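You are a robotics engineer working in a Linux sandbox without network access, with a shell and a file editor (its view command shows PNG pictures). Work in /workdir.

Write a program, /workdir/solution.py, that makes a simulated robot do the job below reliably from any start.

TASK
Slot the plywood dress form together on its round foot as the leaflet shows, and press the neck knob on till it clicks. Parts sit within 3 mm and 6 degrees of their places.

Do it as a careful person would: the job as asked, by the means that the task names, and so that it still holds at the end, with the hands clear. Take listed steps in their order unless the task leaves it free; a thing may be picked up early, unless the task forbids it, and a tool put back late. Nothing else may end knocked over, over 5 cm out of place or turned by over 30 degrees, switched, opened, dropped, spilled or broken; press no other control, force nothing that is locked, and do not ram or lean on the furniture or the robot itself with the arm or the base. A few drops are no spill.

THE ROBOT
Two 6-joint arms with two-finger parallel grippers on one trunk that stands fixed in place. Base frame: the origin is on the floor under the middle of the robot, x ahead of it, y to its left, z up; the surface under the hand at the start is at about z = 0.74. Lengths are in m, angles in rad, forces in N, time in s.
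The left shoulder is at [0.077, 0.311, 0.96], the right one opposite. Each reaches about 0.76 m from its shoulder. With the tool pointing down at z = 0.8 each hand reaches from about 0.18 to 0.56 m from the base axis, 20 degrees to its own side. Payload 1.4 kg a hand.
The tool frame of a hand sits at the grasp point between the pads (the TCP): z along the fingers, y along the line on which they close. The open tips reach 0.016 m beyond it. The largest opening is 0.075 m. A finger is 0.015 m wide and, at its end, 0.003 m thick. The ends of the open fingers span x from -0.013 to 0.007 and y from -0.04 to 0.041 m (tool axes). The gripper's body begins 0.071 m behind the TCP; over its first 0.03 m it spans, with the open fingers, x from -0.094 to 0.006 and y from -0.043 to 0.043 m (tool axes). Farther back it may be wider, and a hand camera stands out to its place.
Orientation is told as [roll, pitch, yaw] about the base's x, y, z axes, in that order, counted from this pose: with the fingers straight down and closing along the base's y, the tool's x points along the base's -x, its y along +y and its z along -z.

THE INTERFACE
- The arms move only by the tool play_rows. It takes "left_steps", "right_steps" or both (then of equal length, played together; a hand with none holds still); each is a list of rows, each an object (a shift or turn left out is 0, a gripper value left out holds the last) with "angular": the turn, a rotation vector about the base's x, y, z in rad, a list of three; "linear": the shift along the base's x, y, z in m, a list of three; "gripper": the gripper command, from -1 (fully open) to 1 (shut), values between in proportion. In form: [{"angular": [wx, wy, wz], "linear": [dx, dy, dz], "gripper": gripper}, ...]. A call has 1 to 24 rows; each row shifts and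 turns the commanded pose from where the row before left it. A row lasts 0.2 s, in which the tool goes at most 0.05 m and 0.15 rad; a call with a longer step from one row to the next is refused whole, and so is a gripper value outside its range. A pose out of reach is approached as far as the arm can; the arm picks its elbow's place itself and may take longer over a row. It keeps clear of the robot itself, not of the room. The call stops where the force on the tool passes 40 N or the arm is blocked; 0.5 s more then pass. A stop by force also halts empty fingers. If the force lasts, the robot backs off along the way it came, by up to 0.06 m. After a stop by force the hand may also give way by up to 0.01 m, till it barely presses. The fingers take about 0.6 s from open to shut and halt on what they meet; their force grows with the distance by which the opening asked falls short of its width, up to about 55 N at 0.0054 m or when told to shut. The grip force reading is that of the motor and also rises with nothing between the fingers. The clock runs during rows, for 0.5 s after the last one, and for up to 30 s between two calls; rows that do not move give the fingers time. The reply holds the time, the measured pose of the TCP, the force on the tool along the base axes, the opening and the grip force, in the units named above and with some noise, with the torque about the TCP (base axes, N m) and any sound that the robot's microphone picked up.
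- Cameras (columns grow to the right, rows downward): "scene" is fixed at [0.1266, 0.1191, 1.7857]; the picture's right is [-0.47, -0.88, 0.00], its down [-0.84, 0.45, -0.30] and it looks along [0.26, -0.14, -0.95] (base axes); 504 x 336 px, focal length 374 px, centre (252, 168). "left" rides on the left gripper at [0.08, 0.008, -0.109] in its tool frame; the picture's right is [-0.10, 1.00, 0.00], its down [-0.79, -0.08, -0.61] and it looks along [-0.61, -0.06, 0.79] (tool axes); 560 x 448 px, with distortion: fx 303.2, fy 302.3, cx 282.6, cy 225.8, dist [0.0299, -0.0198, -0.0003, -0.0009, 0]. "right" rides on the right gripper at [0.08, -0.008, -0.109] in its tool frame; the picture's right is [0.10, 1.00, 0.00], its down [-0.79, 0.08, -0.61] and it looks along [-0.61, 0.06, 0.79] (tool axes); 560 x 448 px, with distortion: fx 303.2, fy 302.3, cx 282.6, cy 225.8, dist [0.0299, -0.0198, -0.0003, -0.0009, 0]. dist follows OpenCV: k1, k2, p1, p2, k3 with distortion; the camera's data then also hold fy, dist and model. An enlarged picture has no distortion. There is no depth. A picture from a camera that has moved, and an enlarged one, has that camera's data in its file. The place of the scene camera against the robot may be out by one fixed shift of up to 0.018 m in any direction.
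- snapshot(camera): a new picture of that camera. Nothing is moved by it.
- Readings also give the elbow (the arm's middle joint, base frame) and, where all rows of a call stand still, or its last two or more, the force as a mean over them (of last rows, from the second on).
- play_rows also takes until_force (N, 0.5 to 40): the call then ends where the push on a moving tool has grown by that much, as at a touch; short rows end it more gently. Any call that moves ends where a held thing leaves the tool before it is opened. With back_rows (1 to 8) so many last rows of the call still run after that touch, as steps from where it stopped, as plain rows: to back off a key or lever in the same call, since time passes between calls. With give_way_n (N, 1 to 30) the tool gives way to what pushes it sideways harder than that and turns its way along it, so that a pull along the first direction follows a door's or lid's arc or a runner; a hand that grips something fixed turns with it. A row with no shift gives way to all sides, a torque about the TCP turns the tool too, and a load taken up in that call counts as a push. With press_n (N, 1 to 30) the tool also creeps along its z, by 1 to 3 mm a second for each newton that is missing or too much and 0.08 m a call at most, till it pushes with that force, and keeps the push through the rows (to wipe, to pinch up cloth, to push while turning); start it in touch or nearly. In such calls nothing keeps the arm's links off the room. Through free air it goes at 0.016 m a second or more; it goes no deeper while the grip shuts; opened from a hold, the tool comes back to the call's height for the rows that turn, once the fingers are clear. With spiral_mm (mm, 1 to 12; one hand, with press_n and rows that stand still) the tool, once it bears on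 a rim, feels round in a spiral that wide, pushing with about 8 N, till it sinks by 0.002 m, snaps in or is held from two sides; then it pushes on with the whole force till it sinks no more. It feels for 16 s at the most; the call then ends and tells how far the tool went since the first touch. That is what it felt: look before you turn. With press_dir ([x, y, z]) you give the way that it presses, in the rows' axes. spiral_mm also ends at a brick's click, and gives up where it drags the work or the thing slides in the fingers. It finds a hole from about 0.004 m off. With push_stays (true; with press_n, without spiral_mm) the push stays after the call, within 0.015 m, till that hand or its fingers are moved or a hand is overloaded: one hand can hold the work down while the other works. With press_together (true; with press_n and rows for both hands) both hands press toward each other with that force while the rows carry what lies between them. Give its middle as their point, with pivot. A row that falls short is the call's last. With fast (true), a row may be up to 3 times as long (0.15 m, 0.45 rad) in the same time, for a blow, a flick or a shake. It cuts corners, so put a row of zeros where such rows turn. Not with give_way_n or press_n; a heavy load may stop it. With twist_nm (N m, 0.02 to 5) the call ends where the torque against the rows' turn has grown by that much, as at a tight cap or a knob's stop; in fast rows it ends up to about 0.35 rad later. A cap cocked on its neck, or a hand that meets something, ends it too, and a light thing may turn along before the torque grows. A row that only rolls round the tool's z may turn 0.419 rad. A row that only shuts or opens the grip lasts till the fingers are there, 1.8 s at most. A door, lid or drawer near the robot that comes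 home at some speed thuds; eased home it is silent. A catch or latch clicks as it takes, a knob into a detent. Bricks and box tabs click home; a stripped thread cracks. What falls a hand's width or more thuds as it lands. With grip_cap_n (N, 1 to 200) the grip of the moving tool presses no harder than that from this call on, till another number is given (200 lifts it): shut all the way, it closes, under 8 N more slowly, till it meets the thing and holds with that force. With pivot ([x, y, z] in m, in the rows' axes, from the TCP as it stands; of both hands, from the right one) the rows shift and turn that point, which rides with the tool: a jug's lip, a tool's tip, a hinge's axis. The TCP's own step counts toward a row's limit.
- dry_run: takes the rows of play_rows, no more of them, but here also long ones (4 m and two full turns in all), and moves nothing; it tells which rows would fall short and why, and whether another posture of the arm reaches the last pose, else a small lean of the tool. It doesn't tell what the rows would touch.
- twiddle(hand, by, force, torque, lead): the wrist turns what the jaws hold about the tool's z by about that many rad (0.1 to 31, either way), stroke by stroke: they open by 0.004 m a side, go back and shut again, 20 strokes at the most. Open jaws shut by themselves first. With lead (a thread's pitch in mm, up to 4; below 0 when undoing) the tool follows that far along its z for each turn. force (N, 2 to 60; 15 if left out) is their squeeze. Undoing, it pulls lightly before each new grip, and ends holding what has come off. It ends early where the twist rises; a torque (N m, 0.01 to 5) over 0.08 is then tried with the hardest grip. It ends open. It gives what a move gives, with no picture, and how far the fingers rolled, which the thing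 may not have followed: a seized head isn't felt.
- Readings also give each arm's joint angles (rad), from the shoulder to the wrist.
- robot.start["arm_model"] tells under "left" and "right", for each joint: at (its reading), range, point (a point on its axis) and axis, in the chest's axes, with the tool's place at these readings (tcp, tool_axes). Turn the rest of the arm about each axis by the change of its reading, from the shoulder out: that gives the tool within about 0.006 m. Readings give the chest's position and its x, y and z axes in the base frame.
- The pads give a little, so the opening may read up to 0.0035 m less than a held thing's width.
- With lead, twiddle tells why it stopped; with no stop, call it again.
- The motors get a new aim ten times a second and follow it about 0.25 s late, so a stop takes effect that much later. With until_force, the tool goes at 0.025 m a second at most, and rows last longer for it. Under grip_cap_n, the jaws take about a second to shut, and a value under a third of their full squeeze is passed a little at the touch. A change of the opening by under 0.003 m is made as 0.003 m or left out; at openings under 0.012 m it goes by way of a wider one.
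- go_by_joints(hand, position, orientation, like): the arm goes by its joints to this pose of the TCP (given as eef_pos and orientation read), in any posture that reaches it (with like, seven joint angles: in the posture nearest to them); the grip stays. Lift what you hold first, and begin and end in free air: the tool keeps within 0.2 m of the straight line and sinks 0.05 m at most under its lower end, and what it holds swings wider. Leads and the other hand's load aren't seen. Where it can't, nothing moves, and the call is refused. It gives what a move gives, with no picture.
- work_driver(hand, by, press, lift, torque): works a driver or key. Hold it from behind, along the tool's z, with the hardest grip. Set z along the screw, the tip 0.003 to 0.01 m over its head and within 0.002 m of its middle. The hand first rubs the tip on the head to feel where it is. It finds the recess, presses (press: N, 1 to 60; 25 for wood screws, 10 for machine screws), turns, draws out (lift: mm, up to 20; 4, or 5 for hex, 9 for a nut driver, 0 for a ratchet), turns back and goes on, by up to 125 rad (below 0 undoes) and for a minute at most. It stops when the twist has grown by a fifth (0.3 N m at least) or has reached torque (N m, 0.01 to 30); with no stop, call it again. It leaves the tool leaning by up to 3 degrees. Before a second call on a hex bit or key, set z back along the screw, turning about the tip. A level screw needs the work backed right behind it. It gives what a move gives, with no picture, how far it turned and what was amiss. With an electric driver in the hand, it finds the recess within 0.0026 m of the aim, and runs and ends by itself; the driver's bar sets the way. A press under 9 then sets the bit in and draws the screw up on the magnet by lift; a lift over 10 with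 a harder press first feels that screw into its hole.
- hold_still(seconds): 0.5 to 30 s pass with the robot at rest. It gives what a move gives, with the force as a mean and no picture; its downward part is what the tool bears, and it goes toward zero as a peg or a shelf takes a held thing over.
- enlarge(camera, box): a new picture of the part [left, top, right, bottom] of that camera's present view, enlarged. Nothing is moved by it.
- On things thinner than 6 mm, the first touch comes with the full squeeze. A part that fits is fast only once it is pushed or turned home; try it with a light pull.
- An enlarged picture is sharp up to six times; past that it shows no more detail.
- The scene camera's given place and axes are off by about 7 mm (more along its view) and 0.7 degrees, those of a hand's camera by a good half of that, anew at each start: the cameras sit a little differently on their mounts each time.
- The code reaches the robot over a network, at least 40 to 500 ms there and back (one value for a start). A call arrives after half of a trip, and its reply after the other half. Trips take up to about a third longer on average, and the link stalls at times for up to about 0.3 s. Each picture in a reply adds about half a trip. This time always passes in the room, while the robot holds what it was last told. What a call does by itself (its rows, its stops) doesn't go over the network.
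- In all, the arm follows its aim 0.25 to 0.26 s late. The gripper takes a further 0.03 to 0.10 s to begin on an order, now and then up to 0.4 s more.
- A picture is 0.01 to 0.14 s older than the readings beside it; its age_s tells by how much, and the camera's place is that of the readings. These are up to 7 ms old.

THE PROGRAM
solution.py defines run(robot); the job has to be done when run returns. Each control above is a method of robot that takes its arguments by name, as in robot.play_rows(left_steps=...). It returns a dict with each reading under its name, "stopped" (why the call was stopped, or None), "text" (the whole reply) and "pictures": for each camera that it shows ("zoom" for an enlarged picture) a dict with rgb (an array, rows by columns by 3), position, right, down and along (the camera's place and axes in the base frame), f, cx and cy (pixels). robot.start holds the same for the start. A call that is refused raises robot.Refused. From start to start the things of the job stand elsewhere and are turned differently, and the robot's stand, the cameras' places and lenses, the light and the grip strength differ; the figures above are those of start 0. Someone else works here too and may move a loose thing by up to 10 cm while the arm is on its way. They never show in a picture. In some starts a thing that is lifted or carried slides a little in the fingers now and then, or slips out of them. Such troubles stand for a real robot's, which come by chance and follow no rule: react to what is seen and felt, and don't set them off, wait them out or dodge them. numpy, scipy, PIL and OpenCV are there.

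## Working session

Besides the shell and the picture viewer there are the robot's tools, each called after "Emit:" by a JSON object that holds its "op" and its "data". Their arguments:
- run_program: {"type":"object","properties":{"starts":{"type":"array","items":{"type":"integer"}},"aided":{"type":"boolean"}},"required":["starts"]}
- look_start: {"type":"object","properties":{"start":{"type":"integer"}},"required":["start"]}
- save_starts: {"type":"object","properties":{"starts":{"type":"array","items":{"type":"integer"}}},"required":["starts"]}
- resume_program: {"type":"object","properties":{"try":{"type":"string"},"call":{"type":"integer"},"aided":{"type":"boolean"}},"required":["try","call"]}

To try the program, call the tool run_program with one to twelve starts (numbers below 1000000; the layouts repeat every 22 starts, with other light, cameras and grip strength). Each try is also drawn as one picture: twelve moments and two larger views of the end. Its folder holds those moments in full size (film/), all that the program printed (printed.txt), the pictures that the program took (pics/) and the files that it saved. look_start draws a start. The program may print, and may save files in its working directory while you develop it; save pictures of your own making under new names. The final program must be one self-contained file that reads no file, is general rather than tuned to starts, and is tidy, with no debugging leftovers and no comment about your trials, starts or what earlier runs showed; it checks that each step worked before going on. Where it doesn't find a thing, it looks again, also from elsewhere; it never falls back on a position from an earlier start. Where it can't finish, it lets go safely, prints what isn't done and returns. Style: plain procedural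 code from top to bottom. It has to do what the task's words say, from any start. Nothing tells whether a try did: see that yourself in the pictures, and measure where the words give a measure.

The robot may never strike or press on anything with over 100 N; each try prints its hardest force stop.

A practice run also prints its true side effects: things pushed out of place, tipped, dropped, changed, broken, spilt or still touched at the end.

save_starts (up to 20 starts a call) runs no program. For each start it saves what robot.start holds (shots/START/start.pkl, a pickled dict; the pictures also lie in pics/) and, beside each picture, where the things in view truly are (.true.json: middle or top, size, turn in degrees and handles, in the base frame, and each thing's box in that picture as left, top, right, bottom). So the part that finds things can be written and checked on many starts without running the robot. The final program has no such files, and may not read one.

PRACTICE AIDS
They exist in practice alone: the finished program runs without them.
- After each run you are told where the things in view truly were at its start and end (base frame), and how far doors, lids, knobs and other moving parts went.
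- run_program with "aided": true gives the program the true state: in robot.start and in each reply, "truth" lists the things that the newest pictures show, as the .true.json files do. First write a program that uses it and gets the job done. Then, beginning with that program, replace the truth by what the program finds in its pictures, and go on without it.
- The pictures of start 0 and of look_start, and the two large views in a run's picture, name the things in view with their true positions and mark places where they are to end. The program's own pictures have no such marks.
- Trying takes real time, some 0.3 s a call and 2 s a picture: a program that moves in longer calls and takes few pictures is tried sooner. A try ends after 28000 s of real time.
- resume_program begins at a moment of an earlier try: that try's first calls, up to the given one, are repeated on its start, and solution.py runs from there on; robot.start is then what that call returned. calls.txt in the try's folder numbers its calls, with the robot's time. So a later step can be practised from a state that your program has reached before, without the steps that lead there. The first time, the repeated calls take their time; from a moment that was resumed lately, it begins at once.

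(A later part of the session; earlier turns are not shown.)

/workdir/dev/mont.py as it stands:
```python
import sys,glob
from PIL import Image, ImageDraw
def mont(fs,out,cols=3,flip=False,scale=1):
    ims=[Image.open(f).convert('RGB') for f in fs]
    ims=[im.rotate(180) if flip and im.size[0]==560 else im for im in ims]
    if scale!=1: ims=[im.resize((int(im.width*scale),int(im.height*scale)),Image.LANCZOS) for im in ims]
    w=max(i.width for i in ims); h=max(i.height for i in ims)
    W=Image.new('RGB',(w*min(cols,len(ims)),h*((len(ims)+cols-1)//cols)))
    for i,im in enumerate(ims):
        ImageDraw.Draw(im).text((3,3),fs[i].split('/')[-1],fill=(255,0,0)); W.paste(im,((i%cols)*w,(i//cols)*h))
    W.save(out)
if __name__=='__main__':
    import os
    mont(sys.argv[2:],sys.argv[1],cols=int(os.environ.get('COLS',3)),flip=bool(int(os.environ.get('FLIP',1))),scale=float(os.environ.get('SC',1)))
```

Emit:
{"op": "run_program", "data": {"starts": [80015,80019,80020,80024,80026,80027,80028,80029,80030,80031,80032,80033]}}

```text
start 80015: the program ran to its end; ended at 1361 s after 586 calls; force stops 0; side effects: none; picture: runs/043_start80015/film.png
truly, at the start (base frame, m): weighted round foot middle [0.498, 0.057, 0.751], turned 1.0 degrees; short skirt panel middle [0.47, 0.282, 0.799], turned -93.0 degrees; tall skirt panel middle [0.625, 0.272, 0.811], turned -93.0 degrees; wide bodice panel middle [0.553, 0.327, 0.792], turned -93.0 degrees; narrow bodice panel middle [0.547, 0.225, 0.78], turned -93.0 degrees; large hoop middle [0.6, -0.213, 0.758], turned -91.0 degrees; middle hoop middle [0.459, -0.264, 0.758], turned -91.0 degrees; small hoop middle [0.491, -0.137, 0.758], turned -91.0 degrees; neck knob middle [0.564, -0.042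, 0.753], turned 168.0 degrees; dress hoop board middle [0.53, -0.202, 0.748], turned -91.0 degrees; dress panel board middle [0.53, 0.278, 0.75], turned -93.0 degrees
truly, at the end (base frame, m): weighted round foot middle [0.498, 0.057, 0.751], turned 1.0 degrees; short skirt panel middle [0.53, 0.278, 0.76], turned -94.0 degrees; tall skirt panel middle [0.625, 0.272, 0.811], turned -93.0 degrees; wide bodice panel middle [0.553, 0.327, 0.792], turned -93.0 degrees; narrow bodice panel middle [0.547, 0.225, 0.78], turned -93.0 degrees; large hoop middle [0.6, -0.213, 0.758], turned -91.0 degrees; middle hoop middle [0.459, -0.264, 0.758], turned -91.0 degrees; small hoop middle [0.491, -0.137, 0.758], turned -91.0 degrees; neck knob middle [0.351, 0.056, 0.753], turned 150.0 degrees; cardboard base middle [0.507, -0.443, 0.745], turned 97.0 degrees; dress panel board middle [0.53, 0.278, 0.75], turned -93.0 degrees; dress hoop board middle [0.53, -0.202, 0.748], turned -91.0 degrees
[v0 c0] SAY [('short skirt', 'lift', 0.8), ('narrow bodice', 'carry', 0.5)]
[v11 c44] SETDOWN knob [0.35 0.06 0.75] 1
[v16 c61] SAY DROP short skirt [461.17 291.17 820.95]
[v16 c64] setback: the short skirt slipped out of the fingers
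[v22 c100] setback: the fingers did not close on the short skirt as they should
[v28 c142] setback: the fingers did not close on the short skirt as they should
[v35 c186] setback: the fingers did not close on the short skirt as they should
[v42 c228] setback: the fingers did not close on the short skirt as they should
[v46 c253] setback: there is no way to take the short skirt
[v50 c277] setback: there is no way to take the short skirt
[v54 c301] setback: there is no way to take the short skirt
[v58 c325] setback: there is no way to take the short skirt
[v62 c349] setback: there is no way to take the short skirt
[v66 c373] setback: there is no way to take the short skirt
[v70 c397] setback: there is no way to take the short skirt
[v74 c421] setback: there is no way to take the short skirt
[v78 c445] setback: there is no way to take the short skirt
[v82 c469] setback: there is no way to take the short skirt
[v86 c493] setback: there is no way to take the short skirt
[v90 c517] setback: there is no way to take the short skirt
[v94 c541] setback: there is no way to take the short skirt
[v98 c565] setback: there is no way to take the short skirt
[v101 c584] not done: not in its seat: short skirt, tall skirt, large hoop, middle hoop, small hoop, wide bodice, narrow bodice, knob
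[v101 c584] not done: the knob has not clicked
views 101 calls 586 real 1403 sim 1361.2

start 80019: the program ran to its end; ended at 1614 s after 918 calls; force stops 0; side effects: none; picture: runs/043_start80019/film.png
truly, at the start (base frame, m): weighted round foot middle [0.565, -0.014, 0.751], turned -140.0 degrees; short skirt panel middle [0.467, 0.247, 0.799], turned -91.0 degrees; tall skirt panel middle [0.622, 0.243, 0.811], turned -91.0 degrees; wide bodice panel middle [0.548, 0.295, 0.792], turned -91.0 degrees; narrow bodice panel middle [0.546, 0.193, 0.78], turned -91.0 degrees; large hoop middle [0.61, -0.265, 0.758], turned -90.0 degrees; middle hoop middle [0.47, -0.317, 0.758], turned -90.0 degrees; small hoop middle [0.5, -0.19, 0.758], turned -90.0 degrees; neck knob middle [0.566, -0.375, 0.761], turned -32.0 degrees; cardboard base middle [0.522, -0.496, 0.745], turned 78.0 degrees; dress panel board middle [0.527, 0.245, 0.75], turned -91.0 degrees; dress hoop board middle [0.54, -0.255, 0.748], turned -90.0 degrees
truly, at the end (base frame, m): weighted round foot middle [0.568, -0.013, 0.751], turned -166.0 degrees; short skirt panel middle [0.568, -0.013, 0.801], turned -166.0 degrees; tall skirt panel middle [0.568, -0.013, 0.813], turned 104.0 degrees; wide bodice panel middle [0.569, -0.014, 0.896], turned -166.0 degrees; narrow bodice panel middle [0.568, -0.01, 0.908], turned -76.0 degrees; large hoop middle [0.569, -0.013, 0.78], turned -144.0 degrees; middle hoop middle [0.568, -0.014, 0.806], turned -84.0 degrees; small hoop middle [0.568, -0.013, 0.83], turned -44.0 degrees; neck knob middle [0.569, -0.014, 0.941], turned 44.0 degrees; cardboard base middle [0.522, -0.496, 0.745], turned 78.0 degrees; dress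 hoop board middle [0.54, -0.255, 0.748], turned -90.0 degrees; dress panel board middle [0.539, 0.248, 0.75], turned -98.0 degrees
[v0 c0] SAY [('tall skirt', 'carry', 0.85), ('middle hoop', 'carry', 0.9)]
[v29 c92] SAY turned -28
[v33 c107] SAY DROP tall skirt [578.1   22.19 958.01]
[v33 c110] setback: the tall skirt slipped out of the fingers
[v41 c167] setback: the fingers did not close on the tall skirt as they should
[v48 c211] setback: the fingers did not close on the tall skirt as they should
[v55 c254] setback: the fingers did not close on the tall skirt as they should
[v62 c303] setback: the fingers did not close on the tall skirt as they should
[v69 c351] setback: the fingers did not close on the tall skirt as they should
[v79 c406] SETDOWN tall skirt [0.35 0.02 0.74] 0
[v82 c420] setback: the tall skirt is not where it was
[v121 c544] SETDOWN large hoop [0.35 0.02 0.75] 3
[v142 c614] SAY DROP middle hoop [565.9  -26.46 929.16]
[v142 c617] setback: the middle hoop slipped out of the fingers
[v240 c915] done: the knob has clicked
views 240 calls 918 real 1450 sim 1614.1

start 80020: the program ran to its end; ended at 1044 s after 646 calls; force stops 0; side effects: none; picture: runs/043_start80020/film.png
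truly, at the start (base frame, m): weighted round foot middle [0.461, 0.086, 0.751], turned 167.0 degrees; short skirt panel middle [0.456, 0.322, 0.799], turned -89.0 degrees; tall skirt panel middle [0.611, 0.323, 0.811], turned -89.0 degrees; wide bodice panel middle [0.536, 0.373, 0.792], turned -89.0 degrees; narrow bodice panel middle [0.537, 0.271, 0.78], turned -89.0 degrees; large hoop middle [0.61, -0.165, 0.758], turned -90.0 degrees; middle hoop middle [0.47, -0.217, 0.758], turned -90.0 degrees; small hoop middle [0.5, -0.09, 0.758], turned -90.0 degrees; neck knob middle [0.441, 0.007, 0.753], turned 156.0 degrees; cardboard base middle [0.516, -0.401, 0.745], turned 75.0 degrees; dress panel board middle [0.516, 0.322, 0.75], turned -89.0 degrees
truly, at the end (base frame, m): weighted round foot middle [0.462, 0.086, 0.751], turned 177.0 degrees; short skirt panel middle [0.462, 0.086, 0.801], turned -93.0 degrees; tall skirt panel middle [0.462, 0.086, 0.813], turned 177.0 degrees; wide bodice panel middle [0.462, 0.085, 0.896], turned -92.0 degrees; narrow bodice panel middle [0.459, 0.085, 0.908], turned -2.0 degrees; large hoop middle [0.462, 0.086, 0.78], turned -65.0 degrees; middle hoop middle [0.462, 0.085, 0.806], turned 25.0 degrees; small hoop middle [0.462, 0.086, 0.83], turned -57.0 degrees; neck knob middle [0.462, 0.086, 0.942], turned 33.0 degrees; cardboard base middle [0.516, -0.401, 0.745], turned 75.0 degrees; dress panel board middle [0.516, 0.322, 0.75], turned -89.0 degrees; dress hoop board middle [0.54, -0.155, 0.748], turned -90.0 degrees
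[v0 c0] SAY [('short skirt', 'carry', 0.55), ('narrow bodice', 'carry', 0.85)]
[v11 c42] SETDOWN knob [ 0.35 -0.1   0.75] 2
[v19 c71] SAY DROP short skirt [483.47 211.24 873.59]
[v19 c74] setback: the short skirt slipped out of the fingers
[v42 c159] SAY turned 12
[v159 c477] SAY DROP narrow bodice [ 485.27  111.68 1007.49]
[v159 c480] setback: the narrow bodice slipped out of the fingers
[v200 c643] done: the knob has clicked
views 200 calls 646 real 1168 sim 1044.3

start 80024: the program ran to its end; ended at 1311 s after 805 calls; force stops 0; side effects: none; picture: runs/043_start80024/film.png
truly, at the start (base frame, m): weighted round foot middle [0.531, 0.041, 0.751], turned -117.0 degrees; short skirt panel middle [0.469, 0.301, 0.799], turned -100.0 degrees; tall skirt panel middle [0.622, 0.273, 0.811], turned -100.0 degrees; wide bodice panel middle [0.557, 0.336, 0.792], turned -100.0 degrees; narrow bodice panel middle [0.539, 0.236, 0.78], turned -100.0 degrees; large hoop middle [0.605, -0.212, 0.758], turned -89.0 degrees; middle hoop middle [0.466, -0.266, 0.758], turned -89.0 degrees; small hoop middle [0.494, -0.139, 0.758], turned -89.0 degrees; neck knob middle [0.362, -0.289, 0.753], turned -15.0 degrees; dress panel board middle [0.528, 0.29, 0.75], turned -100.0 degrees; cardboard base middle [0.622, -0.46, 0.745], turned 95.0 degrees
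truly, at the end (base frame, m): weighted round foot middle [0.535, 0.039, 0.751], turned -71.0 degrees; short skirt panel middle [0.535, 0.039, 0.801], turned 109.0 degrees; tall skirt panel middle [0.535, 0.039, 0.813], turned -161.0 degrees; wide bodice panel middle [0.536, 0.039, 0.896], turned -71.0 degrees; narrow bodice panel middle [0.539, 0.04, 0.908], turned -161.0 degrees; large hoop middle [0.535, 0.04, 0.78], turned -54.0 degrees; middle hoop middle [0.534, 0.039, 0.806], turned -34.0 degrees; small hoop middle [0.535, 0.04, 0.83], turned -48.0 degrees; neck knob middle [0.536, 0.039, 0.941], turned 82.0 degrees; dress panel board middle [0.528, 0.291, 0.75], turned -100.0 degrees; dress hoop board middle [0.535, -0.203, 0.748], turned -89.0 degrees; cardboard base middle [0.622, -0.46, 0.745], turned 95.0 degrees
[v0 c0] SAY [('short skirt', 'carry', 0.1), ('wide bodice', 'carry', 0.75)]
[v23 c63] SETDOWN knob [0.35 0.02 0.75] 1
[v30 c87] SAY DROP short skirt [469.56 308.48 871.41]
[v30 c90] setback: the short skirt slipped out of the fingers
[v39 c133] SETDOWN short skirt [0.35 0.1  0.75] 1
[v61 c218] SAY turned 48
[v150 c444] SAY DROP wide bodice [556.75 109.47 964.5 ]
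[v150 c447] setback: the wide bodice slipped out of the fingers
[v155 c483] SAY PUSH wide bodice [0.58 0.14 0.75] left [-0.08  0.03  0.  ]
[v161 c522] setback: the fingers did not close on the wide bodice as they should
[v167 c562] SAY stopped in row 2 (left hand): the held thing left the tool; the commanded pose is now the measured one []
[v167 c563] setback: the fingers did not close on the wide bodice as they should
[v177 c613] SETDOWN wide bodice [0.35 0.14 0.74] 1
[v236 c802] done: the knob has clicked
views 236 calls 805 real 1321 sim 1310.6

start 80026: the program ran to its end; ended at 1419 s after 830 calls; force stops 0; side effects: none; picture: runs/043_start80026/film.png
truly, at the start (base frame, m): weighted round foot middle [0.541, 0.037, 0.751], turned -66.0 degrees; short skirt panel middle [0.489, 0.301, 0.799], turned -92.0 degrees; tall skirt panel middle [0.644, 0.296, 0.811], turned -92.0 degrees; wide bodice panel middle [0.571, 0.348, 0.792], turned -92.0 degrees; narrow bodice panel middle [0.567, 0.247, 0.78], turned -92.0 degrees; large hoop middle [0.61, -0.215, 0.758], turned -90.0 degrees; middle hoop middle [0.47, -0.267, 0.758], turned -90.0 degrees; small hoop middle [0.5, -0.14, 0.758], turned -90.0 degrees; neck knob middle [0.413, -0.135, 0.761], turned 79.0 degrees; cardboard base middle [0.48, -0.423, 0.745], turned 89.0 degrees; dress panel board middle [0.549, 0.299, 0.75], turned -92.0 degrees; dress hoop board middle [0.54, -0.205, 0.748], turned -90.0 degrees
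truly, at the end (base frame, m): weighted round foot middle [0.541, 0.037, 0.751], turned -66.0 degrees; short skirt panel middle [0.541, 0.037, 0.801], turned 24.0 degrees; tall skirt panel middle [0.541, 0.038, 0.813], turned -66.0 degrees; wide bodice panel middle [0.541, 0.038, 0.896], turned -155.0 degrees; narrow bodice panel middle [0.543, 0.035, 0.908], turned 116.0 degrees; large hoop middle [0.541, 0.037, 0.78], turned -150.0 degrees; middle hoop middle [0.541, 0.038, 0.806], turned -29.0 degrees; small hoop middle [0.541, 0.038, 0.83], turned -33.0 degrees; neck knob middle [0.541, 0.038, 0.941], turned 142.0 degrees; cardboard base middle [0.48, -0.423, 0.745], turned 89.0 degrees; dress panel board middle [0.549, 0.301, 0.75], turned -92.0 degrees; dress hoop board middle [0.54, -0.205, 0.748], turned -90.0 degrees
[v0 c0] SAY [('short skirt', 'carry', 0.7), ('large hoop', 'carry', 0.8), ('narrow bodice', 'carry', 0.7)]
[v14 c39] SAY DROP short skirt [537.33  94.11 917.54]
[v14 c42] setback: the short skirt slipped out of the fingers
[v25 c105] SETDOWN short skirt [0.35 0.06 0.74] 1
[v29 c129] setback: the fingers did not close on the short skirt as they should
[v39 c176] SAY stopped in row 6 (left hand): the held thing left the tool; the commanded pose is now the measured one []
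[v39 c176] setback: the short skirt slipped out of the fingers
[v46 c215] SAY stopped in row 3 (left hand): the held thing left the tool; the commanded pose is now the measured one []
[v46 c215] setback: the short skirt slipped out of the fingers
[v52 c253] SAY stopped in row 3 (left hand): the held thing left the tool; the commanded pose is now the measured one []
[v92 c369] SETDOWN large hoop [0.35 0.06 0.75] 2
[v96 c389] SAY DROP large hoop [498.72  39.31 929.46]
[v96 c392] setback: the large hoop slipped out of the fingers
[v184 c652] SAY DROP narrow bodice [ 555.    103.29 1017.24]
[v184 c655] setback: the narrow bodice slipped out of the fingers
[v227 c827] done: the knob has clicked
views 227 calls 830 real 1416 sim 1418.9

start 80027: the program ran to its end; ended at 1487 s after 724 calls; force stops 0; side effects: none; picture: runs/043_start80027/film.png
truly, at the start (base frame, m): weighted round foot middle [0.498, 0.033, 0.751], turned -30.0 degrees; short skirt panel middle [0.474, 0.296, 0.799], turned -95.0 degrees; tall skirt panel middle [0.629, 0.283, 0.811], turned -95.0 degrees; wide bodice panel middle [0.558, 0.339, 0.792], turned -95.0 degrees; narrow bodice panel middle [0.55, 0.238, 0.78], turned -95.0 degrees; large hoop middle [0.61, -0.215, 0.758], turned -90.0 degrees; middle hoop middle [0.47, -0.267, 0.758], turned -90.0 degrees; small hoop middle [0.5, -0.14, 0.758], turned -90.0 degrees; neck knob middle [0.327, -0.118, 0.753], turned -85.0 degrees; dress hoop board middle [0.54, -0.205, 0.748], turned -90.0 degrees; dress panel board middle [0.534, 0.291, 0.75], turned -95.0 degrees
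truly, at the end (base frame, m): weighted round foot middle [0.499, 0.03, 0.751], turned -4.0 degrees; short skirt panel middle [0.499, 0.03, 0.801], turned 86.0 degrees; tall skirt panel middle [0.499, 0.03, 0.813], turned 176.0 degrees; wide bodice panel middle [0.499, 0.031, 0.896], turned -94.0 degrees; narrow bodice panel middle [0.503, 0.031, 0.908], turned 176.0 degrees; large hoop middle [0.5, 0.031, 0.78], turned -66.0 degrees; middle hoop middle [0.499, 0.03, 0.806], turned -57.0 degrees; small hoop middle [0.499, 0.03, 0.83], turned 54.0 degrees; neck knob middle [0.499, 0.031, 0.941], turned -120.0 degrees; dress panel board middle [0.533, 0.291, 0.75], turned -95.0 degrees; cardboard base middle [0.576, -0.457, 0.745], turned 61.0 degrees; dress hoop board middle [0.54, -0.205, 0.748], turned -90.0 degrees
[v0 c0] SAY [('short skirt', 'carry', 0.45), ('small hoop', 'carry', 0.8), ('wide bodice', 'carry', 0.5)]
[v18 c53] SAY DROP short skirt [498.5  205.79 874.84]
[v18 c56] setback: the short skirt slipped out of the fingers
[v27 c107] SETDOWN short skirt [0.35 0.1  0.74] 1
[v33 c139] SAY stopped in row 20 (left hand): the held thing left the tool; the commanded pose is now the measured one []
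[v33 c139] setback: the short skirt slipped out of the fingers
[v57 c232] SAY turned 28
[v126 c418] SAY DROP small hoop [499.45  -8.9  927.69]
[v126 c421] setback: the small hoop slipped out of the fingers
[v150 c508] SAY DROP wide bodice [552.82 237.77 966.72]
[v150 c511] setback: the wide bodice slipped out of the fingers
[v159 c553] SETDOWN wide bodice [0.35 0.1  0.75] 1
[v215 c723] done: the knob has clicked
views 215 calls 726 real 1314 sim 1487.2

start 80028: the program ran to its end; ended at 2190 s after 1077 calls; force stops 0; side effects: none; picture: runs/043_start80028/film.png
truly, at the start (base frame, m): weighted round foot middle [0.516, 0.042, 0.751], turned 130.0 degrees; short skirt panel middle [0.476, 0.292, 0.799], turned -90.0 degrees; tall skirt panel middle [0.631, 0.292, 0.811], turned -90.0 degrees; wide bodice panel middle [0.556, 0.342, 0.792], turned -90.0 degrees; narrow bodice panel middle [0.556, 0.241, 0.78], turned -90.0 degrees; large hoop middle [0.61, -0.22, 0.758], turned -92.0 degrees; middle hoop middle [0.468, -0.267, 0.758], turned -92.0 degrees; small hoop middle [0.502, -0.141, 0.758], turned -92.0 degrees; neck knob middle [0.361, -0.235, 0.753], turned -76.0 degrees; cardboard base middle [0.549, -0.461, 0.745], turned 77.0 degrees; dress panel board middle [0.536, 0.292, 0.75], turned -90.0 degrees; dress hoop board middle [0.54, -0.207, 0.748], turned -92.0 degrees
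truly, at the end (base frame, m): weighted round foot middle [0.518, 0.043, 0.751], turned 119.0 degrees; short skirt panel middle [0.518, 0.043, 0.801], turned -151.0 degrees; tall skirt panel middle [0.518, 0.044, 0.813], turned -61.0 degrees; wide bodice panel middle [0.518, 0.044, 0.896], turned -151.0 degrees; narrow bodice panel middle [0.517, 0.047, 0.908], turned -61.0 degrees; large hoop middle [0.518, 0.044, 0.78], turned -20.0 degrees; middle hoop middle [0.518, 0.044, 0.806], turned -37.0 degrees; small hoop middle [0.518, 0.044, 0.83], turned -28.0 degrees; neck knob middle [0.518, 0.044, 0.942], turned 157.0 degrees; cardboard base middle [0.549, -0.461, 0.745], turned 77.0 degrees; dress panel board middle [0.536, 0.292, 0.75], turned -90.0 degrees; dress hoop board middle [0.54, -0.207, 0.748], turned -92.0 degrees
[v0 c0] SAY [('tall skirt', 'carry', 0.7), ('middle hoop', 'carry', 0.82), ('narrow bodice', 'carry', 0.9)]
[v23 c66] SETDOWN knob [0.35 0.1  0.76] 10
[v47 c145] SAY turned -12
[v51 c158] SAY DROP tall skirt [550.65 101.33 947.83]
[v51 c161] setback: the tall skirt slipped out of the fingers
[v56 c199] SAY PUSH tall skirt [0.62 0.15 0.75] left [-0.04  0.03  0.  ]
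[v64 c239] SETDOWN tall skirt [ 0.35 -0.02  0.74] 1
[v119 c405] SAY DROP middle hoop [526.53 -35.85 933.16]
[v119 c408] setback: the middle hoop slipped out of the fingers
[v178 c610] SAY DROP narrow bodice [ 511.17   45.62 1013.17]
[v178 c613] setback: the narrow bodice slipped out of the fingers
[v186 c671] setback: the fingers did not close on the narrow bodice as they should
[v192 c712] setback: the fingers did not close on the narrow bodice as they should
[v199 c763] setback: the fingers did not close on the narrow bodice as they should
[v206 c817] setback: the fingers did not close on the narrow bodice as they should
[v213 c859] setback: the fingers did not close on the narrow bodice as they should
[v223 c914] SETDOWN narrow bodice [ 0.35 -0.02  0.75] 2
[v270 c1074] done: the knob has clicked
views 270 calls 1077 real 1681 sim 2190.3

start 80029: the program ran to its end; ended at 1053 s after 628 calls; force stops 0; side effects: none; picture: runs/043_start80029/film.png
truly, at the start (base frame, m): weighted round foot middle [0.468, 0.153, 0.751], turned -106.0 degrees; short skirt panel middle [0.485, 0.387, 0.799], turned -91.0 degrees; tall skirt panel middle [0.64, 0.383, 0.811], turned -91.0 degrees; wide bodice panel middle [0.566, 0.435, 0.792], turned -91.0 degrees; narrow bodice panel middle [0.564, 0.333, 0.78], turned -91.0 degrees; large hoop middle [0.61, -0.115, 0.758], turned -90.0 degrees; middle hoop middle [0.47, -0.167, 0.758], turned -90.0 degrees; small hoop middle [0.5, -0.04, 0.758], turned -90.0 degrees; neck knob middle [0.408, -0.055, 0.761], turned 2.0 degrees; cardboard base middle [0.618, -0.344, 0.745], turned 103.0 degrees; dress panel board middle [0.545, 0.385, 0.75], turned -91.0 degrees; dress hoop board middle [0.54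, -0.105, 0.748], turned -90.0 degrees
truly, at the end (base frame, m): weighted round foot middle [0.468, 0.152, 0.751], turned -87.0 degrees; short skirt panel middle [0.468, 0.152, 0.801], turned -87.0 degrees; tall skirt panel middle [0.468, 0.152, 0.813], turned 2.0 degrees; wide bodice panel middle [0.468, 0.152, 0.896], turned -88.0 degrees; narrow bodice panel middle [0.471, 0.152, 0.908], turned -178.0 degrees; large hoop middle [0.468, 0.152, 0.78], turned -60.0 degrees; middle hoop middle [0.468, 0.152, 0.806], turned -135.0 degrees; small hoop middle [0.467, 0.151, 0.83], turned -130.0 degrees; neck knob middle [0.467, 0.152, 0.941], turned 39.0 degrees; dress panel board middle [0.544, 0.386, 0.75], turned -92.0 degrees; cardboard base middle [0.618, -0.344, 0.745], turned 103.0 degrees
[v0 c0] SAY [('tall skirt', 'carry', 0.2), ('large hoop', 'carry', 0.92), ('wide bodice', 'carry', 0.82)]
[v30 c110] SAY turned 20
[v34 c124] SAY DROP tall skirt [637.98 382.6  909.16]
[v34 c127] setback: the tall skirt slipped out of the fingers
[v43 c169] setback: the left hand has no free way
[v70 c246] SAY DROP large hoop [462.09 156.41 922.08]
[v70 c249] setback: the large hoop slipped out of the fingers
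[v117 c397] SAY DROP wide bodice [497.63 205.   965.68]
[v117 c400] setback: the wide bodice slipped out of the fingers
[v181 c625] done: the knob has clicked
views 181 calls 628 real 1105 sim 1053.3

start 80030: the program ran to its end; ended at 1194 s after 613 calls; force stops 0; side effects: none; picture: runs/043_start80030/film.png
truly, at the start (base frame, m): weighted round foot middle [0.47, 0.014, 0.751], turned 9.0 degrees; short skirt panel middle [0.454, 0.269, 0.799], turned -92.0 degrees; tall skirt panel middle [0.609, 0.263, 0.811], turned -92.0 degrees; wide bodice panel middle [0.536, 0.316, 0.792], turned -92.0 degrees; narrow bodice panel middle [0.532, 0.215, 0.78], turned -92.0 degrees; large hoop middle [0.61, -0.215, 0.758], turned -90.0 degrees; middle hoop middle [0.47, -0.267, 0.758], turned -90.0 degrees; small hoop middle [0.5, -0.14, 0.758], turned -90.0 degrees; neck knob middle [0.405, -0.114, 0.761], turned 19.0 degrees; cardboard base middle [0.621, -0.436, 0.745], turned 95.0 degrees; dress hoop board middle [0.54, -0.205, 0.748], turned -90.0 degrees; dress panel board middle [0.514, 0.267, 0.75], turned -92.0 degrees
truly, at the end (base frame, m): weighted round foot middle [0.47, 0.013, 0.751], turned 10.0 degrees; short skirt panel middle [0.47, 0.014, 0.801], turned -80.0 degrees; tall skirt panel middle [0.47, 0.013, 0.813], turned -170.0 degrees; wide bodice panel middle [0.471, 0.014, 0.896], turned -80.0 degrees; narrow bodice panel middle [0.474, 0.014, 0.908], turned -170.0 degrees; large hoop middle [0.471, 0.013, 0.78], turned -137.0 degrees; middle hoop middle [0.47, 0.014, 0.806], turned -42.0 degrees; small hoop middle [0.471, 0.014, 0.83], turned -28.0 degrees; neck knob middle [0.471, 0.014, 0.941],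 turned 130.0 degrees; dress panel board middle [0.514, 0.267, 0.75], turned -92.0 degrees; dress hoop board middle [0.54, -0.205, 0.748], turned -90.0 degrees; cardboard base middle [0.621, -0.436, 0.745], turned 95.0 degrees
[v0 c0] SAY [('short skirt', 'carry', 0.2), ('large hoop', 'carry', 0.6), ('knob', 'carry', 0.8)]
[v12 c40] SAY DROP short skirt [460.05 257.21 871.83]
[v12 c43] setback: the short skirt slipped out of the fingers
[v21 c86] SETDOWN short skirt [0.35 0.06 0.74] 0
[v25 c104] SAY stopped in row 4 (left hand): the held thing left the tool; the commanded pose is now the measured one []
[v70 c216] SAY DROP large hoop [556.25 -79.88 920.18]
[v70 c219] setback: the large hoop slipped out of the fingers
[v164 c492] SAY DROP knob [386.39 -15.68 984.27]
[v164 c495] setback: the knob slipped out of the fingers
[v173 c534] SETDOWN knob [ 0.35 -0.3   0.75] 1
[v192 c610] done: the knob has clicked
views 192 calls 613 real 1216 sim 1194.2

start 80031: the program ran to its end; ended at 1528 s after 769 calls; force stops 0; side effects: none; picture: runs/043_start80031/film.png
truly, at the start (base frame, m): weighted round foot middle [0.522, 0.036, 0.751], turned -94.0 degrees; short skirt panel middle [0.471, 0.279, 0.799], turned -91.0 degrees; tall skirt panel middle [0.626, 0.277, 0.811], turned -91.0 degrees; wide bodice panel middle [0.552, 0.328, 0.792], turned -91.0 degrees; narrow bodice panel middle [0.55, 0.226, 0.78], turned -91.0 degrees; large hoop middle [0.61, -0.215, 0.758], turned -90.0 degrees; middle hoop middle [0.47, -0.267, 0.758], turned -90.0 degrees; small hoop middle [0.5, -0.14, 0.758], turned -90.0 degrees; neck knob middle [0.52, -0.081, 0.761], turned -90.0 degrees; cardboard base middle [0.566, -0.46, 0.745], turned 90.0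 degrees; dress hoop board middle [0.54, -0.205, 0.748], turned -90.0 degrees; dress panel board middle [0.531, 0.278, 0.75], turned -91.0 degrees
truly, at the end (base frame, m): weighted round foot middle [0.527, 0.034, 0.751], turned -75.0 degrees; short skirt panel middle [0.527, 0.034, 0.801], turned -75.0 degrees; tall skirt panel middle [0.527, 0.034, 0.813], turned -164.0 degrees; wide bodice panel middle [0.527, 0.034, 0.896], turned -75.0 degrees; narrow bodice panel middle [0.524, 0.033, 0.908], turned 15.0 degrees; large hoop middle [0.527, 0.034, 0.78], turned -47.0 degrees; middle hoop middle [0.526, 0.035, 0.806], turned -18.0 degrees; small hoop middle [0.527, 0.035, 0.83], turned -27.0 degrees; neck knob middle [0.528, 0.034, 0.941], turned -44.0 degrees; cardboard base middle [0.566, -0.46, 0.745], turned 90.0 degrees; dress panel board middle [0.534, 0.277, 0.75], turned -91.0 degrees; dress hoop board middle [0.54, -0.205, 0.748], turned -90.0 degrees
[v0 c0] SAY [('tall skirt', 'carry', 0.45), ('middle hoop', 'carry', 0.7), ('narrow bodice', 'carry', 0.35)]
[v9 c36] SETDOWN knob [0.35 0.02 0.75] 1
[v32 c106] SAY turned 12
[v36 c119] SAY DROP tall skirt [615.08 214.78 947.83]
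[v36 c122] setback: the tall skirt slipped out of the fingers
[v45 c167] SETDOWN tall skirt [0.39 0.1  0.75] 1
[v94 c302] SETDOWN middle hoop [0.35 0.14 0.75] 7
[v98 c322] SAY DROP middle hoop [473.59 108.21 909.16]
[v98 c325] setback: the middle hoop slipped out of the fingers
[v179 c540] SAY DROP narrow bodice [ 560.66  217.18 1014.33]
[v179 c543] setback: the narrow bodice slipped out of the fingers
[v186 c581] SAY turned 24
[v186 c581] setback: there is no way to take the narrow bodice
[v192 c623] setback: the fingers did not close on the narrow bodice as they should
[v234 c766] done: the knob has clicked
views 234 calls 769 real 1786 sim 1528.1

start 80032: the program ran to its end; ended at 1190 s after 740 calls; force stops 0; side effects: none; picture: runs/043_start80032/film.png
truly, at the start (base frame, m): weighted round foot middle [0.576, 0.028, 0.751], turned -31.0 degrees; short skirt panel middle [0.469, 0.255, 0.799], turned -90.0 degrees; tall skirt panel middle [0.624, 0.256, 0.811], turned -90.0 degrees; wide bodice panel middle [0.548, 0.305, 0.792], turned -90.0 degrees; narrow bodice panel middle [0.549, 0.204, 0.78], turned -90.0 degrees; large hoop middle [0.61, -0.215, 0.758], turned -90.0 degrees; middle hoop middle [0.47, -0.267, 0.758], turned -90.0 degrees; small hoop middle [0.5, -0.14, 0.758], turned -90.0 degrees; neck knob middle [0.411, -0.115, 0.761], turned -156.0 degrees; cardboard base middle [0.54, -0.424, 0.745], turned 94.0 degrees; dress panel board middle [0.529, 0.255, 0.75], turned -90.0 degrees; dress hoop board middle [0.54, -0.205, 0.748], turned -90.0 degrees
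truly, at the end (base frame, m): weighted round foot middle [0.58, 0.028, 0.751], turned -73.0 degrees; short skirt panel middle [0.579, 0.028, 0.801], turned 17.0 degrees; tall skirt panel middle [0.579, 0.028, 0.813], turned -73.0 degrees; wide bodice panel middle [0.579, 0.028, 0.896], turned -163.0 degrees; narrow bodice panel middle [0.579, 0.031, 0.908], turned -73.0 degrees; large hoop middle [0.58, 0.028, 0.78], turned -34.0 degrees; middle hoop middle [0.579, 0.028, 0.806], turned -25.0 degrees; small hoop middle [0.58, 0.028, 0.83], turned 22.0 degrees; neck knob middle [0.579, 0.028, 0.941], turned -88.0 degrees; cardboard base middle [0.54, -0.424, 0.745], turned 94.0 degrees; dress panel board middle [0.528, 0.255, 0.75], turned -90.0 degrees; dress hoop board middle [0.54, -0.205, 0.748], turned -90.0 degrees
[v0 c0] SAY [('short skirt', 'carry', 0.62), ('small hoop', 'carry', 0.72), ('wide bodice', 'carry', 0.35)]
[v17 c45] SAY DROP short skirt [551.53 122.35 925.  ]
[v17 c48] setback: the short skirt slipped out of the fingers
[v26 c96] SETDOWN short skirt [0.35 0.02 0.74] 0
[v46 c173] SAY turned -44
[v90 c263] setback: the tall skirt would not go into its seat
[v149 c430] SAY DROP small hoop [555.65 -41.23 925.2 ]
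[v149 c433] setback: the small hoop slipped out of the fingers
[v179 c549] SAY DROP wide bodice [556.63 279.15 972.21]
[v179 c552] setback: the wide bodice slipped out of the fingers
[v243 c737] done: the knob has clicked
views 243 calls 740 real 1264 sim 1189.5

start 80033: the program ran to its end; ended at 4275 s after 2770 calls; force stops 0; side effects: none; picture: runs/043_start80033/film.png
truly, at the start (base frame, m): weighted round foot middle [0.586, 0.057, 0.751], turned 4.0 degrees; short skirt panel middle [0.446, 0.296, 0.799], turned -90.0 degrees; tall skirt panel middle [0.601, 0.295, 0.811], turned -90.0 degrees; wide bodice panel middle [0.526, 0.345, 0.792], turned -90.0 degrees; narrow bodice panel middle [0.525, 0.244, 0.78], turned -90.0 degrees; large hoop middle [0.61, -0.215, 0.758], turned -90.0 degrees; middle hoop middle [0.47, -0.267, 0.758], turned -90.0 degrees; small hoop middle [0.5, -0.14, 0.758], turned -90.0 degrees; neck knob middle [0.386, -0.134, 0.757], turned 8.0 degrees; cardboard base middle [0.562, -0.449, 0.745], turned 102.0 degrees; dress panel board middle [0.506, 0.295, 0.75], turned -90.0 degrees; dress hoop board middle [0.54, -0.205, 0.748], turned -90.0 degrees
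truly, at the end (base frame, m): weighted round foot middle [0.588, 0.056, 0.751], turned 15.0 degrees; short skirt panel middle [0.588, 0.056, 0.801], turned -76.0 degrees; tall skirt panel middle [0.588, 0.056, 0.813], turned -165.0 degrees; wide bodice panel middle [0.588, 0.056, 0.896], turned -75.0 degrees; narrow bodice panel middle [0.585, 0.055, 0.908], turned 15.0 degrees; large hoop middle [0.588, 0.055, 0.78], turned -22.0 degrees; middle hoop middle [0.588, 0.056, 0.806], turned 71.0 degrees; small hoop middle [0.588, 0.055, 0.83], turned -54.0 degrees; dress panel board middle [0.505, 0.295, 0.75], turned -90.0 degrees; cardboard base middle [0.562, -0.449, 0.745], turned 102.0 degrees; dress hoop board middle [0.54, -0.205, 0.748], turned -90.0 degrees
[v0 c0] SAY [('large hoop', 'carry', 0.73), ('middle hoop', 'carry', 0.5), ('narrow bodice', 'carry', 0.6), ('knob', 'carry', 0.55)]
[v52 c156] SAY turned 12
[v87 c261] SAY DROP large hoop [598.23  -2.53 930.59]
[v87 c264] setback: the large hoop slipped out of the fingers
[v119 c383] SETDOWN middle hoop [0.39 0.06 0.75] 8
[v123 c405] SAY DROP middle hoop [445.34  67.38 917.4 ]
[v123 c408] setback: the middle hoop slipped out of the fingers
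[v190 c625] SAY DROP narrow bodice [ 560.11  162.16 1023.31]
[v190 c628] setback: the narrow bodice slipped out of the fingers
[v199 c673] SETDOWN narrow bodice [0.35 0.02 0.75] 8
[v202 c686] setback: the narrow bodice is not where it was
[v234 c795] SAY DROP knob [355.91 379.47 994.52]
[v234 c798] setback: the knob slipped out of the fingers
[v300 c930] setback: the knob cannot be found
[v352 c1034] setback: the knob is not where it was
[v423 c1181] setback: the knob cannot be found
[v492 c1319] setback: the knob cannot be found
[v567 c1461] setback: the knob cannot be found
[v633 c1594] setback: the knob cannot be found
[v706 c1735] setback: the knob cannot be found
[v783 c1881] setback: the knob cannot be found
[v855 c2027] setback: the knob cannot be found
[v932 c2175] setback: the knob cannot be found
[v1002 c2313] setback: the knob cannot be found
[v1075 c2455] setback: the knob cannot be found
[v1149 c2596] setback: the knob cannot be found
[v1223 c2738] setback: the knob cannot be found
[v1227 c2767] not done: not in its seat: knob
[v1227 c2767] not done: the knob has not clicked
views 1227 calls 2770 real 3670 sim 4275.0
```

```bash
cd /workdir/dev; rm -rf src_043; cp -r src src_043; cd ../runs; grep -E 'PLAN|setback|PUSH' 043_start80015/log.txt | head -14 | cut -c1-140; grep -E '0. +0. +0.\]' 043_start80015/log.txt | grep '5 rows' | sed -E 's/ +/ /g' | cut -c1-110 | head -16; grep -E 'FOUND knob' 043_start80033/log.txt | sed -E 's/\[\(.*\)\]//' | cut -c1-140; FLIP=0 COLS=4 SC=0.7 python3 ../dev/mont.py /tmp/m.png 043_start80015/v0{19,21,22,28,35,42}.jpg 043_start80033/v{237,238,239,350,351,352}.jpg
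```

```text
PLAN knob left width 26 grip pitch 100 heading -69 tool tilt 38 part tilt 137
PLAN short skirt left width 58 grip pitch 40 heading -3 tool tilt 40 part tilt 0
setback: the short skirt slipped out of the fingers
PLAN short skirt left width 44 grip pitch 110 heading -3 tool tilt 20 part tilt 90
setback: the fingers did not close on the short skirt as they should
PLAN short skirt left width 44 grip pitch 130 heading -3 tool tilt 40 part tilt 90
setback: the fingers did not close on the short skirt as they should
PLAN short skirt left width 44 grip pitch 110 heading -3 tool tilt 20 part tilt 90
setback: the fingers did not close on the short skirt as they should
PLAN short skirt left width 44 grip pitch 130 heading -4 tool tilt 40 part tilt 90
setback: the fingers did not close on the short skirt as they should
setback: there is no way to take the short skirt
setback: there is no way to take the short skirt
setback: there is no way to take the short skirt
 play left 5 rows [0. 0. 0.] at [471. 281.9 770.5] F [-1.3, -0.5, 2.7] open 0.0601 lag 4 
 play left 5 rows [0. 0. 0.] at [471. 281.9 770.5] F [-0.4, -0.1, 2.2] open 0.0601 lag 4 
 play left 5 rows [0. 0. 0.] at [471.1 281.8 770.5] F [-0.4, -0.1, 3.2] open 0.0601 lag 4 
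 play left 5 rows [0. 0. 0.] at [471.1 282.2 770.5] F [0.2, 0.1, 2.2] open 0.0597 lag 4 
 play left 5 rows [0. 0. 0.] at [469.1 281.6 769.6] F [-0.6, -0.2, 1.3] open 0.0601 lag 2 
 play left 5 rows [0. 0. 0.] at [469.1 281.6 769.6] F [-0.6, 0.7, 1.5] open 0.0601 lag 2 
 play left 5 rows [0. 0. 0.] at [469.1 281.7 769.6] F [-0.2, -0.5, 2.1] open 0.0601 lag 2 
 play left 5 rows [0. 0. 0.] at [469.2 281.8 769.6] F [0.1, 0.3, 0.0] open 0.0597 lag 2 
 play left 5 rows [0. 0. 0.] at [475.6 280.8 771.5] F [0.8, 0.0, 3.3] open 0.0601 lag 6 
 play left 5 rows [0. 0. 0.] at [475.6 280.8 771.5] F [0.4, 0.2, 4.3] open 0.0601 lag 6 
 play left 5 rows [0. 0. 0.] at [475.6 280.8 771.5] F [0.0, 0.4, 3.3] open 0.0601 lag 6 
 play left 5 rows [0. 0. 0.] at [475.6 280.7 771.5] F [-0.5, 0.8, 2.1] open 0.0597 lag 6 
 play left 5 rows [0. 0. 0.] at [476.4 282.7 771.8] F [-0.2, -1.0, 2.3] open 0.0601 lag 3 
 play left 5 rows [0. 0. 0.] at [476.4 282.7 771.8] F [-0.2, 0.6, 2.0] open 0.0601 lag 3 
 play left 5 rows [0. 0. 0.] at [476.4 282.7 771.8] F [-0.6, 0.3, 1.9] open 0.0601 lag 3 
 play left 5 rows [0. 0. 0.] at [476.5 282.4 771.8] F [-0.2, 0.3, 1.1] open 0.0593 lag 3 
   FOUND knob  2.0s [ 374.48 -132.36  758.06] 21
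   FOUND knob  0.2s [494.66 262.26 757.63] 128
```

View /tmp/m.png

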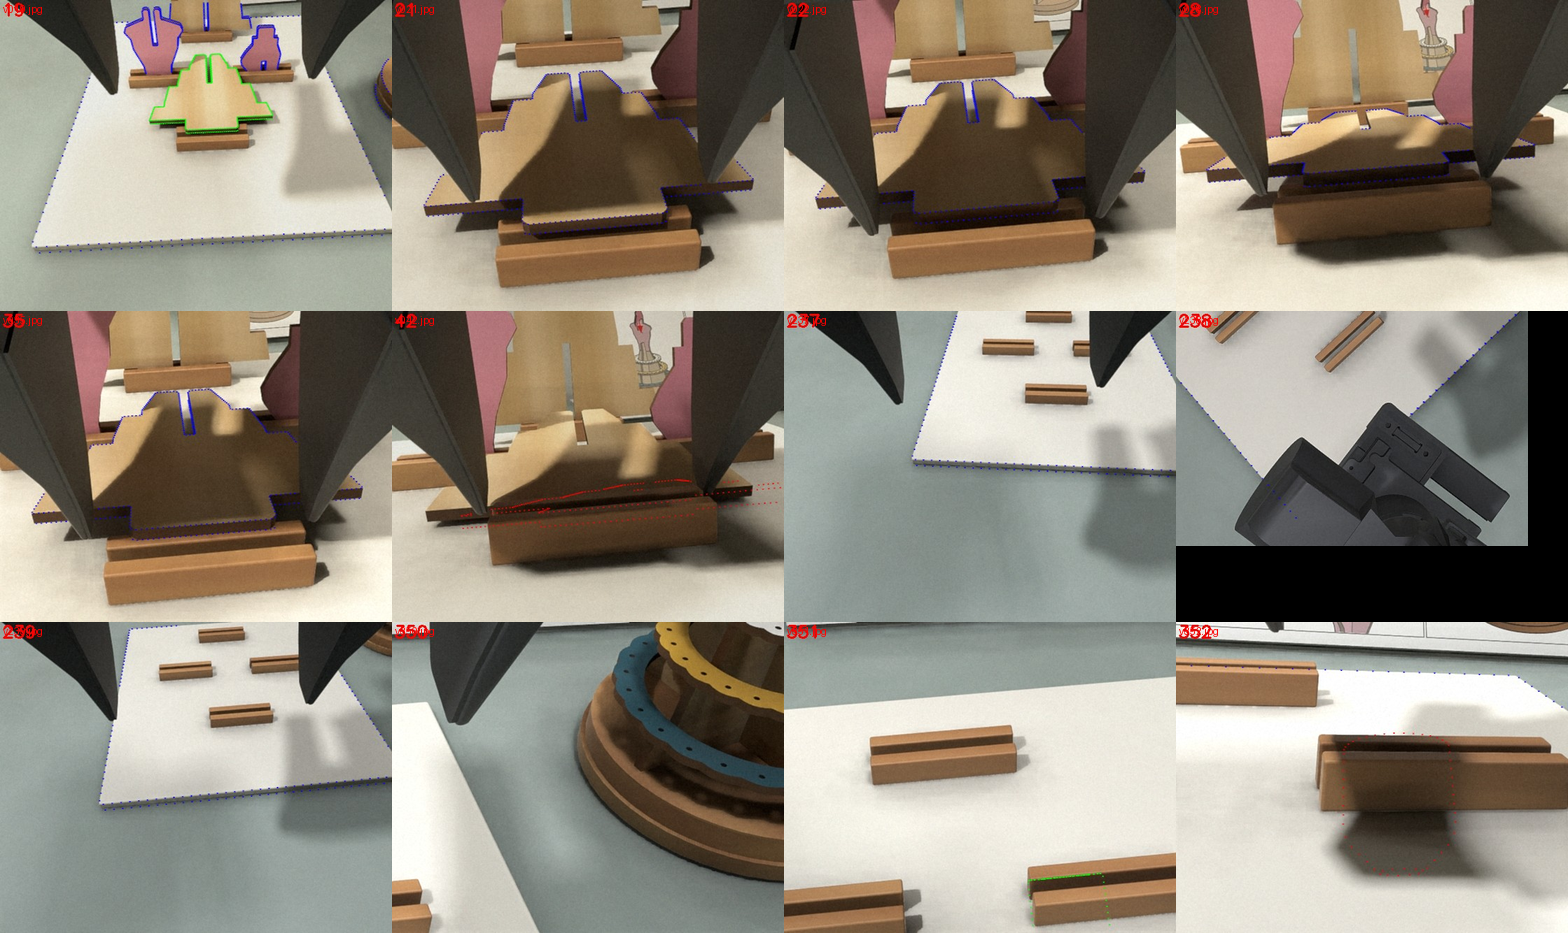

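View /workdir/runs/043_start80033/film.png

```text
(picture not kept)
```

```bash
cd /workdir/runs; for r in 80019 80028 80026 80024; do echo == $r; awk '/^-- view/{n=$3} /^PLAN/{p=$0; o=""} /5 rows \[0. 0. 0.\]/{for(i=1;i<=NF;i++) if($i=="open") o=o" "$(i+1)} /^setback: the (fing|short skirt slip)/{print n, substr(p,6), o}' 043_start$r/log.txt; done; FLIP=0 COLS=4 SC=0.7 python3 ../dev/mont.py /tmp/m.png 043_start80019/v0{41,48,55,69}.jpg 043_start80028/v{186,192,199,206}.jpg 043_start80026/v0{29,37,38}.jpg 043_start80024/v161.jpg
```

```text
== 80019
41 tall skirt left width 26 grip pitch 95 heading 75 tool tilt 17 part tilt 78  0.0322 0.0322 0.0322 0.0297
48 tall skirt left width 26 grip pitch 80 heading 80 tool tilt 1 part tilt 79  0.0364 0.036 0.036 0.0343
55 tall skirt left width 26 grip pitch 80 heading 81 tool tilt 1 part tilt 79  0.0357 0.0353 0.0353 0.0339
62 tall skirt left width 26 grip pitch 65 heading -98 tool tilt 14 part tilt 79  0.0353 0.0353 0.035 0.0339
69 tall skirt left width 26 grip pitch 80 heading -100 tool tilt 1 part tilt 79  0.0357 0.0353 0.0353 0.0343
== 80028
186 narrow bodice left width 16 grip pitch 120 heading 21 tool tilt 31 part tilt 89  0.0 0.0 0.0 0.0
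192 narrow bodice right width 16 grip pitch 120 heading 21 tool tilt 30 part tilt 90  0.0 0.0 0.0 0.0
199 narrow bodice right width 16 grip pitch 135 heading 22 tool tilt 45 part tilt 90  0.0 0.0 0.0 0.0
206 narrow bodice left width 16 grip pitch 135 heading 13 tool tilt 45 part tilt 90  0.0 0.0 0.0 0.0
213 narrow bodice right width 27 grip pitch 120 heading 13 tool tilt 30 part tilt 90  0.0 0.0 0.0 0.0
== 80026
14 short skirt left width 58 grip pitch 40 heading -1 tool tilt 40 part tilt 0 
29 short skirt left width 58 grip pitch 55 heading -140 tool tilt 35 part tilt 90  0.0 0.0 0.0 0.0
39 short skirt left width 58 grip pitch 55 heading -137 tool tilt 35 part tilt 90  0.0379 0.0379 0.0378 0.0371
46 short skirt left width 58 grip pitch 60 heading -138 tool tilt 30 part tilt 90  0.0379 0.0379 0.0378 0.0371
== 80024
30 short skirt left width 58 grip pitch 40 heading -10 tool tilt 40 part tilt 0 
161 wide bodice left width 16 grip pitch 105 heading 23 tool tilt 27 part tilt 82  0.0053 0.0053 0.005 0.0042
167 wide bodice left width 43 grip pitch 120 heading 30 tool tilt 30 part tilt 90  0.0445 0.0424 0.0424 0.0
```

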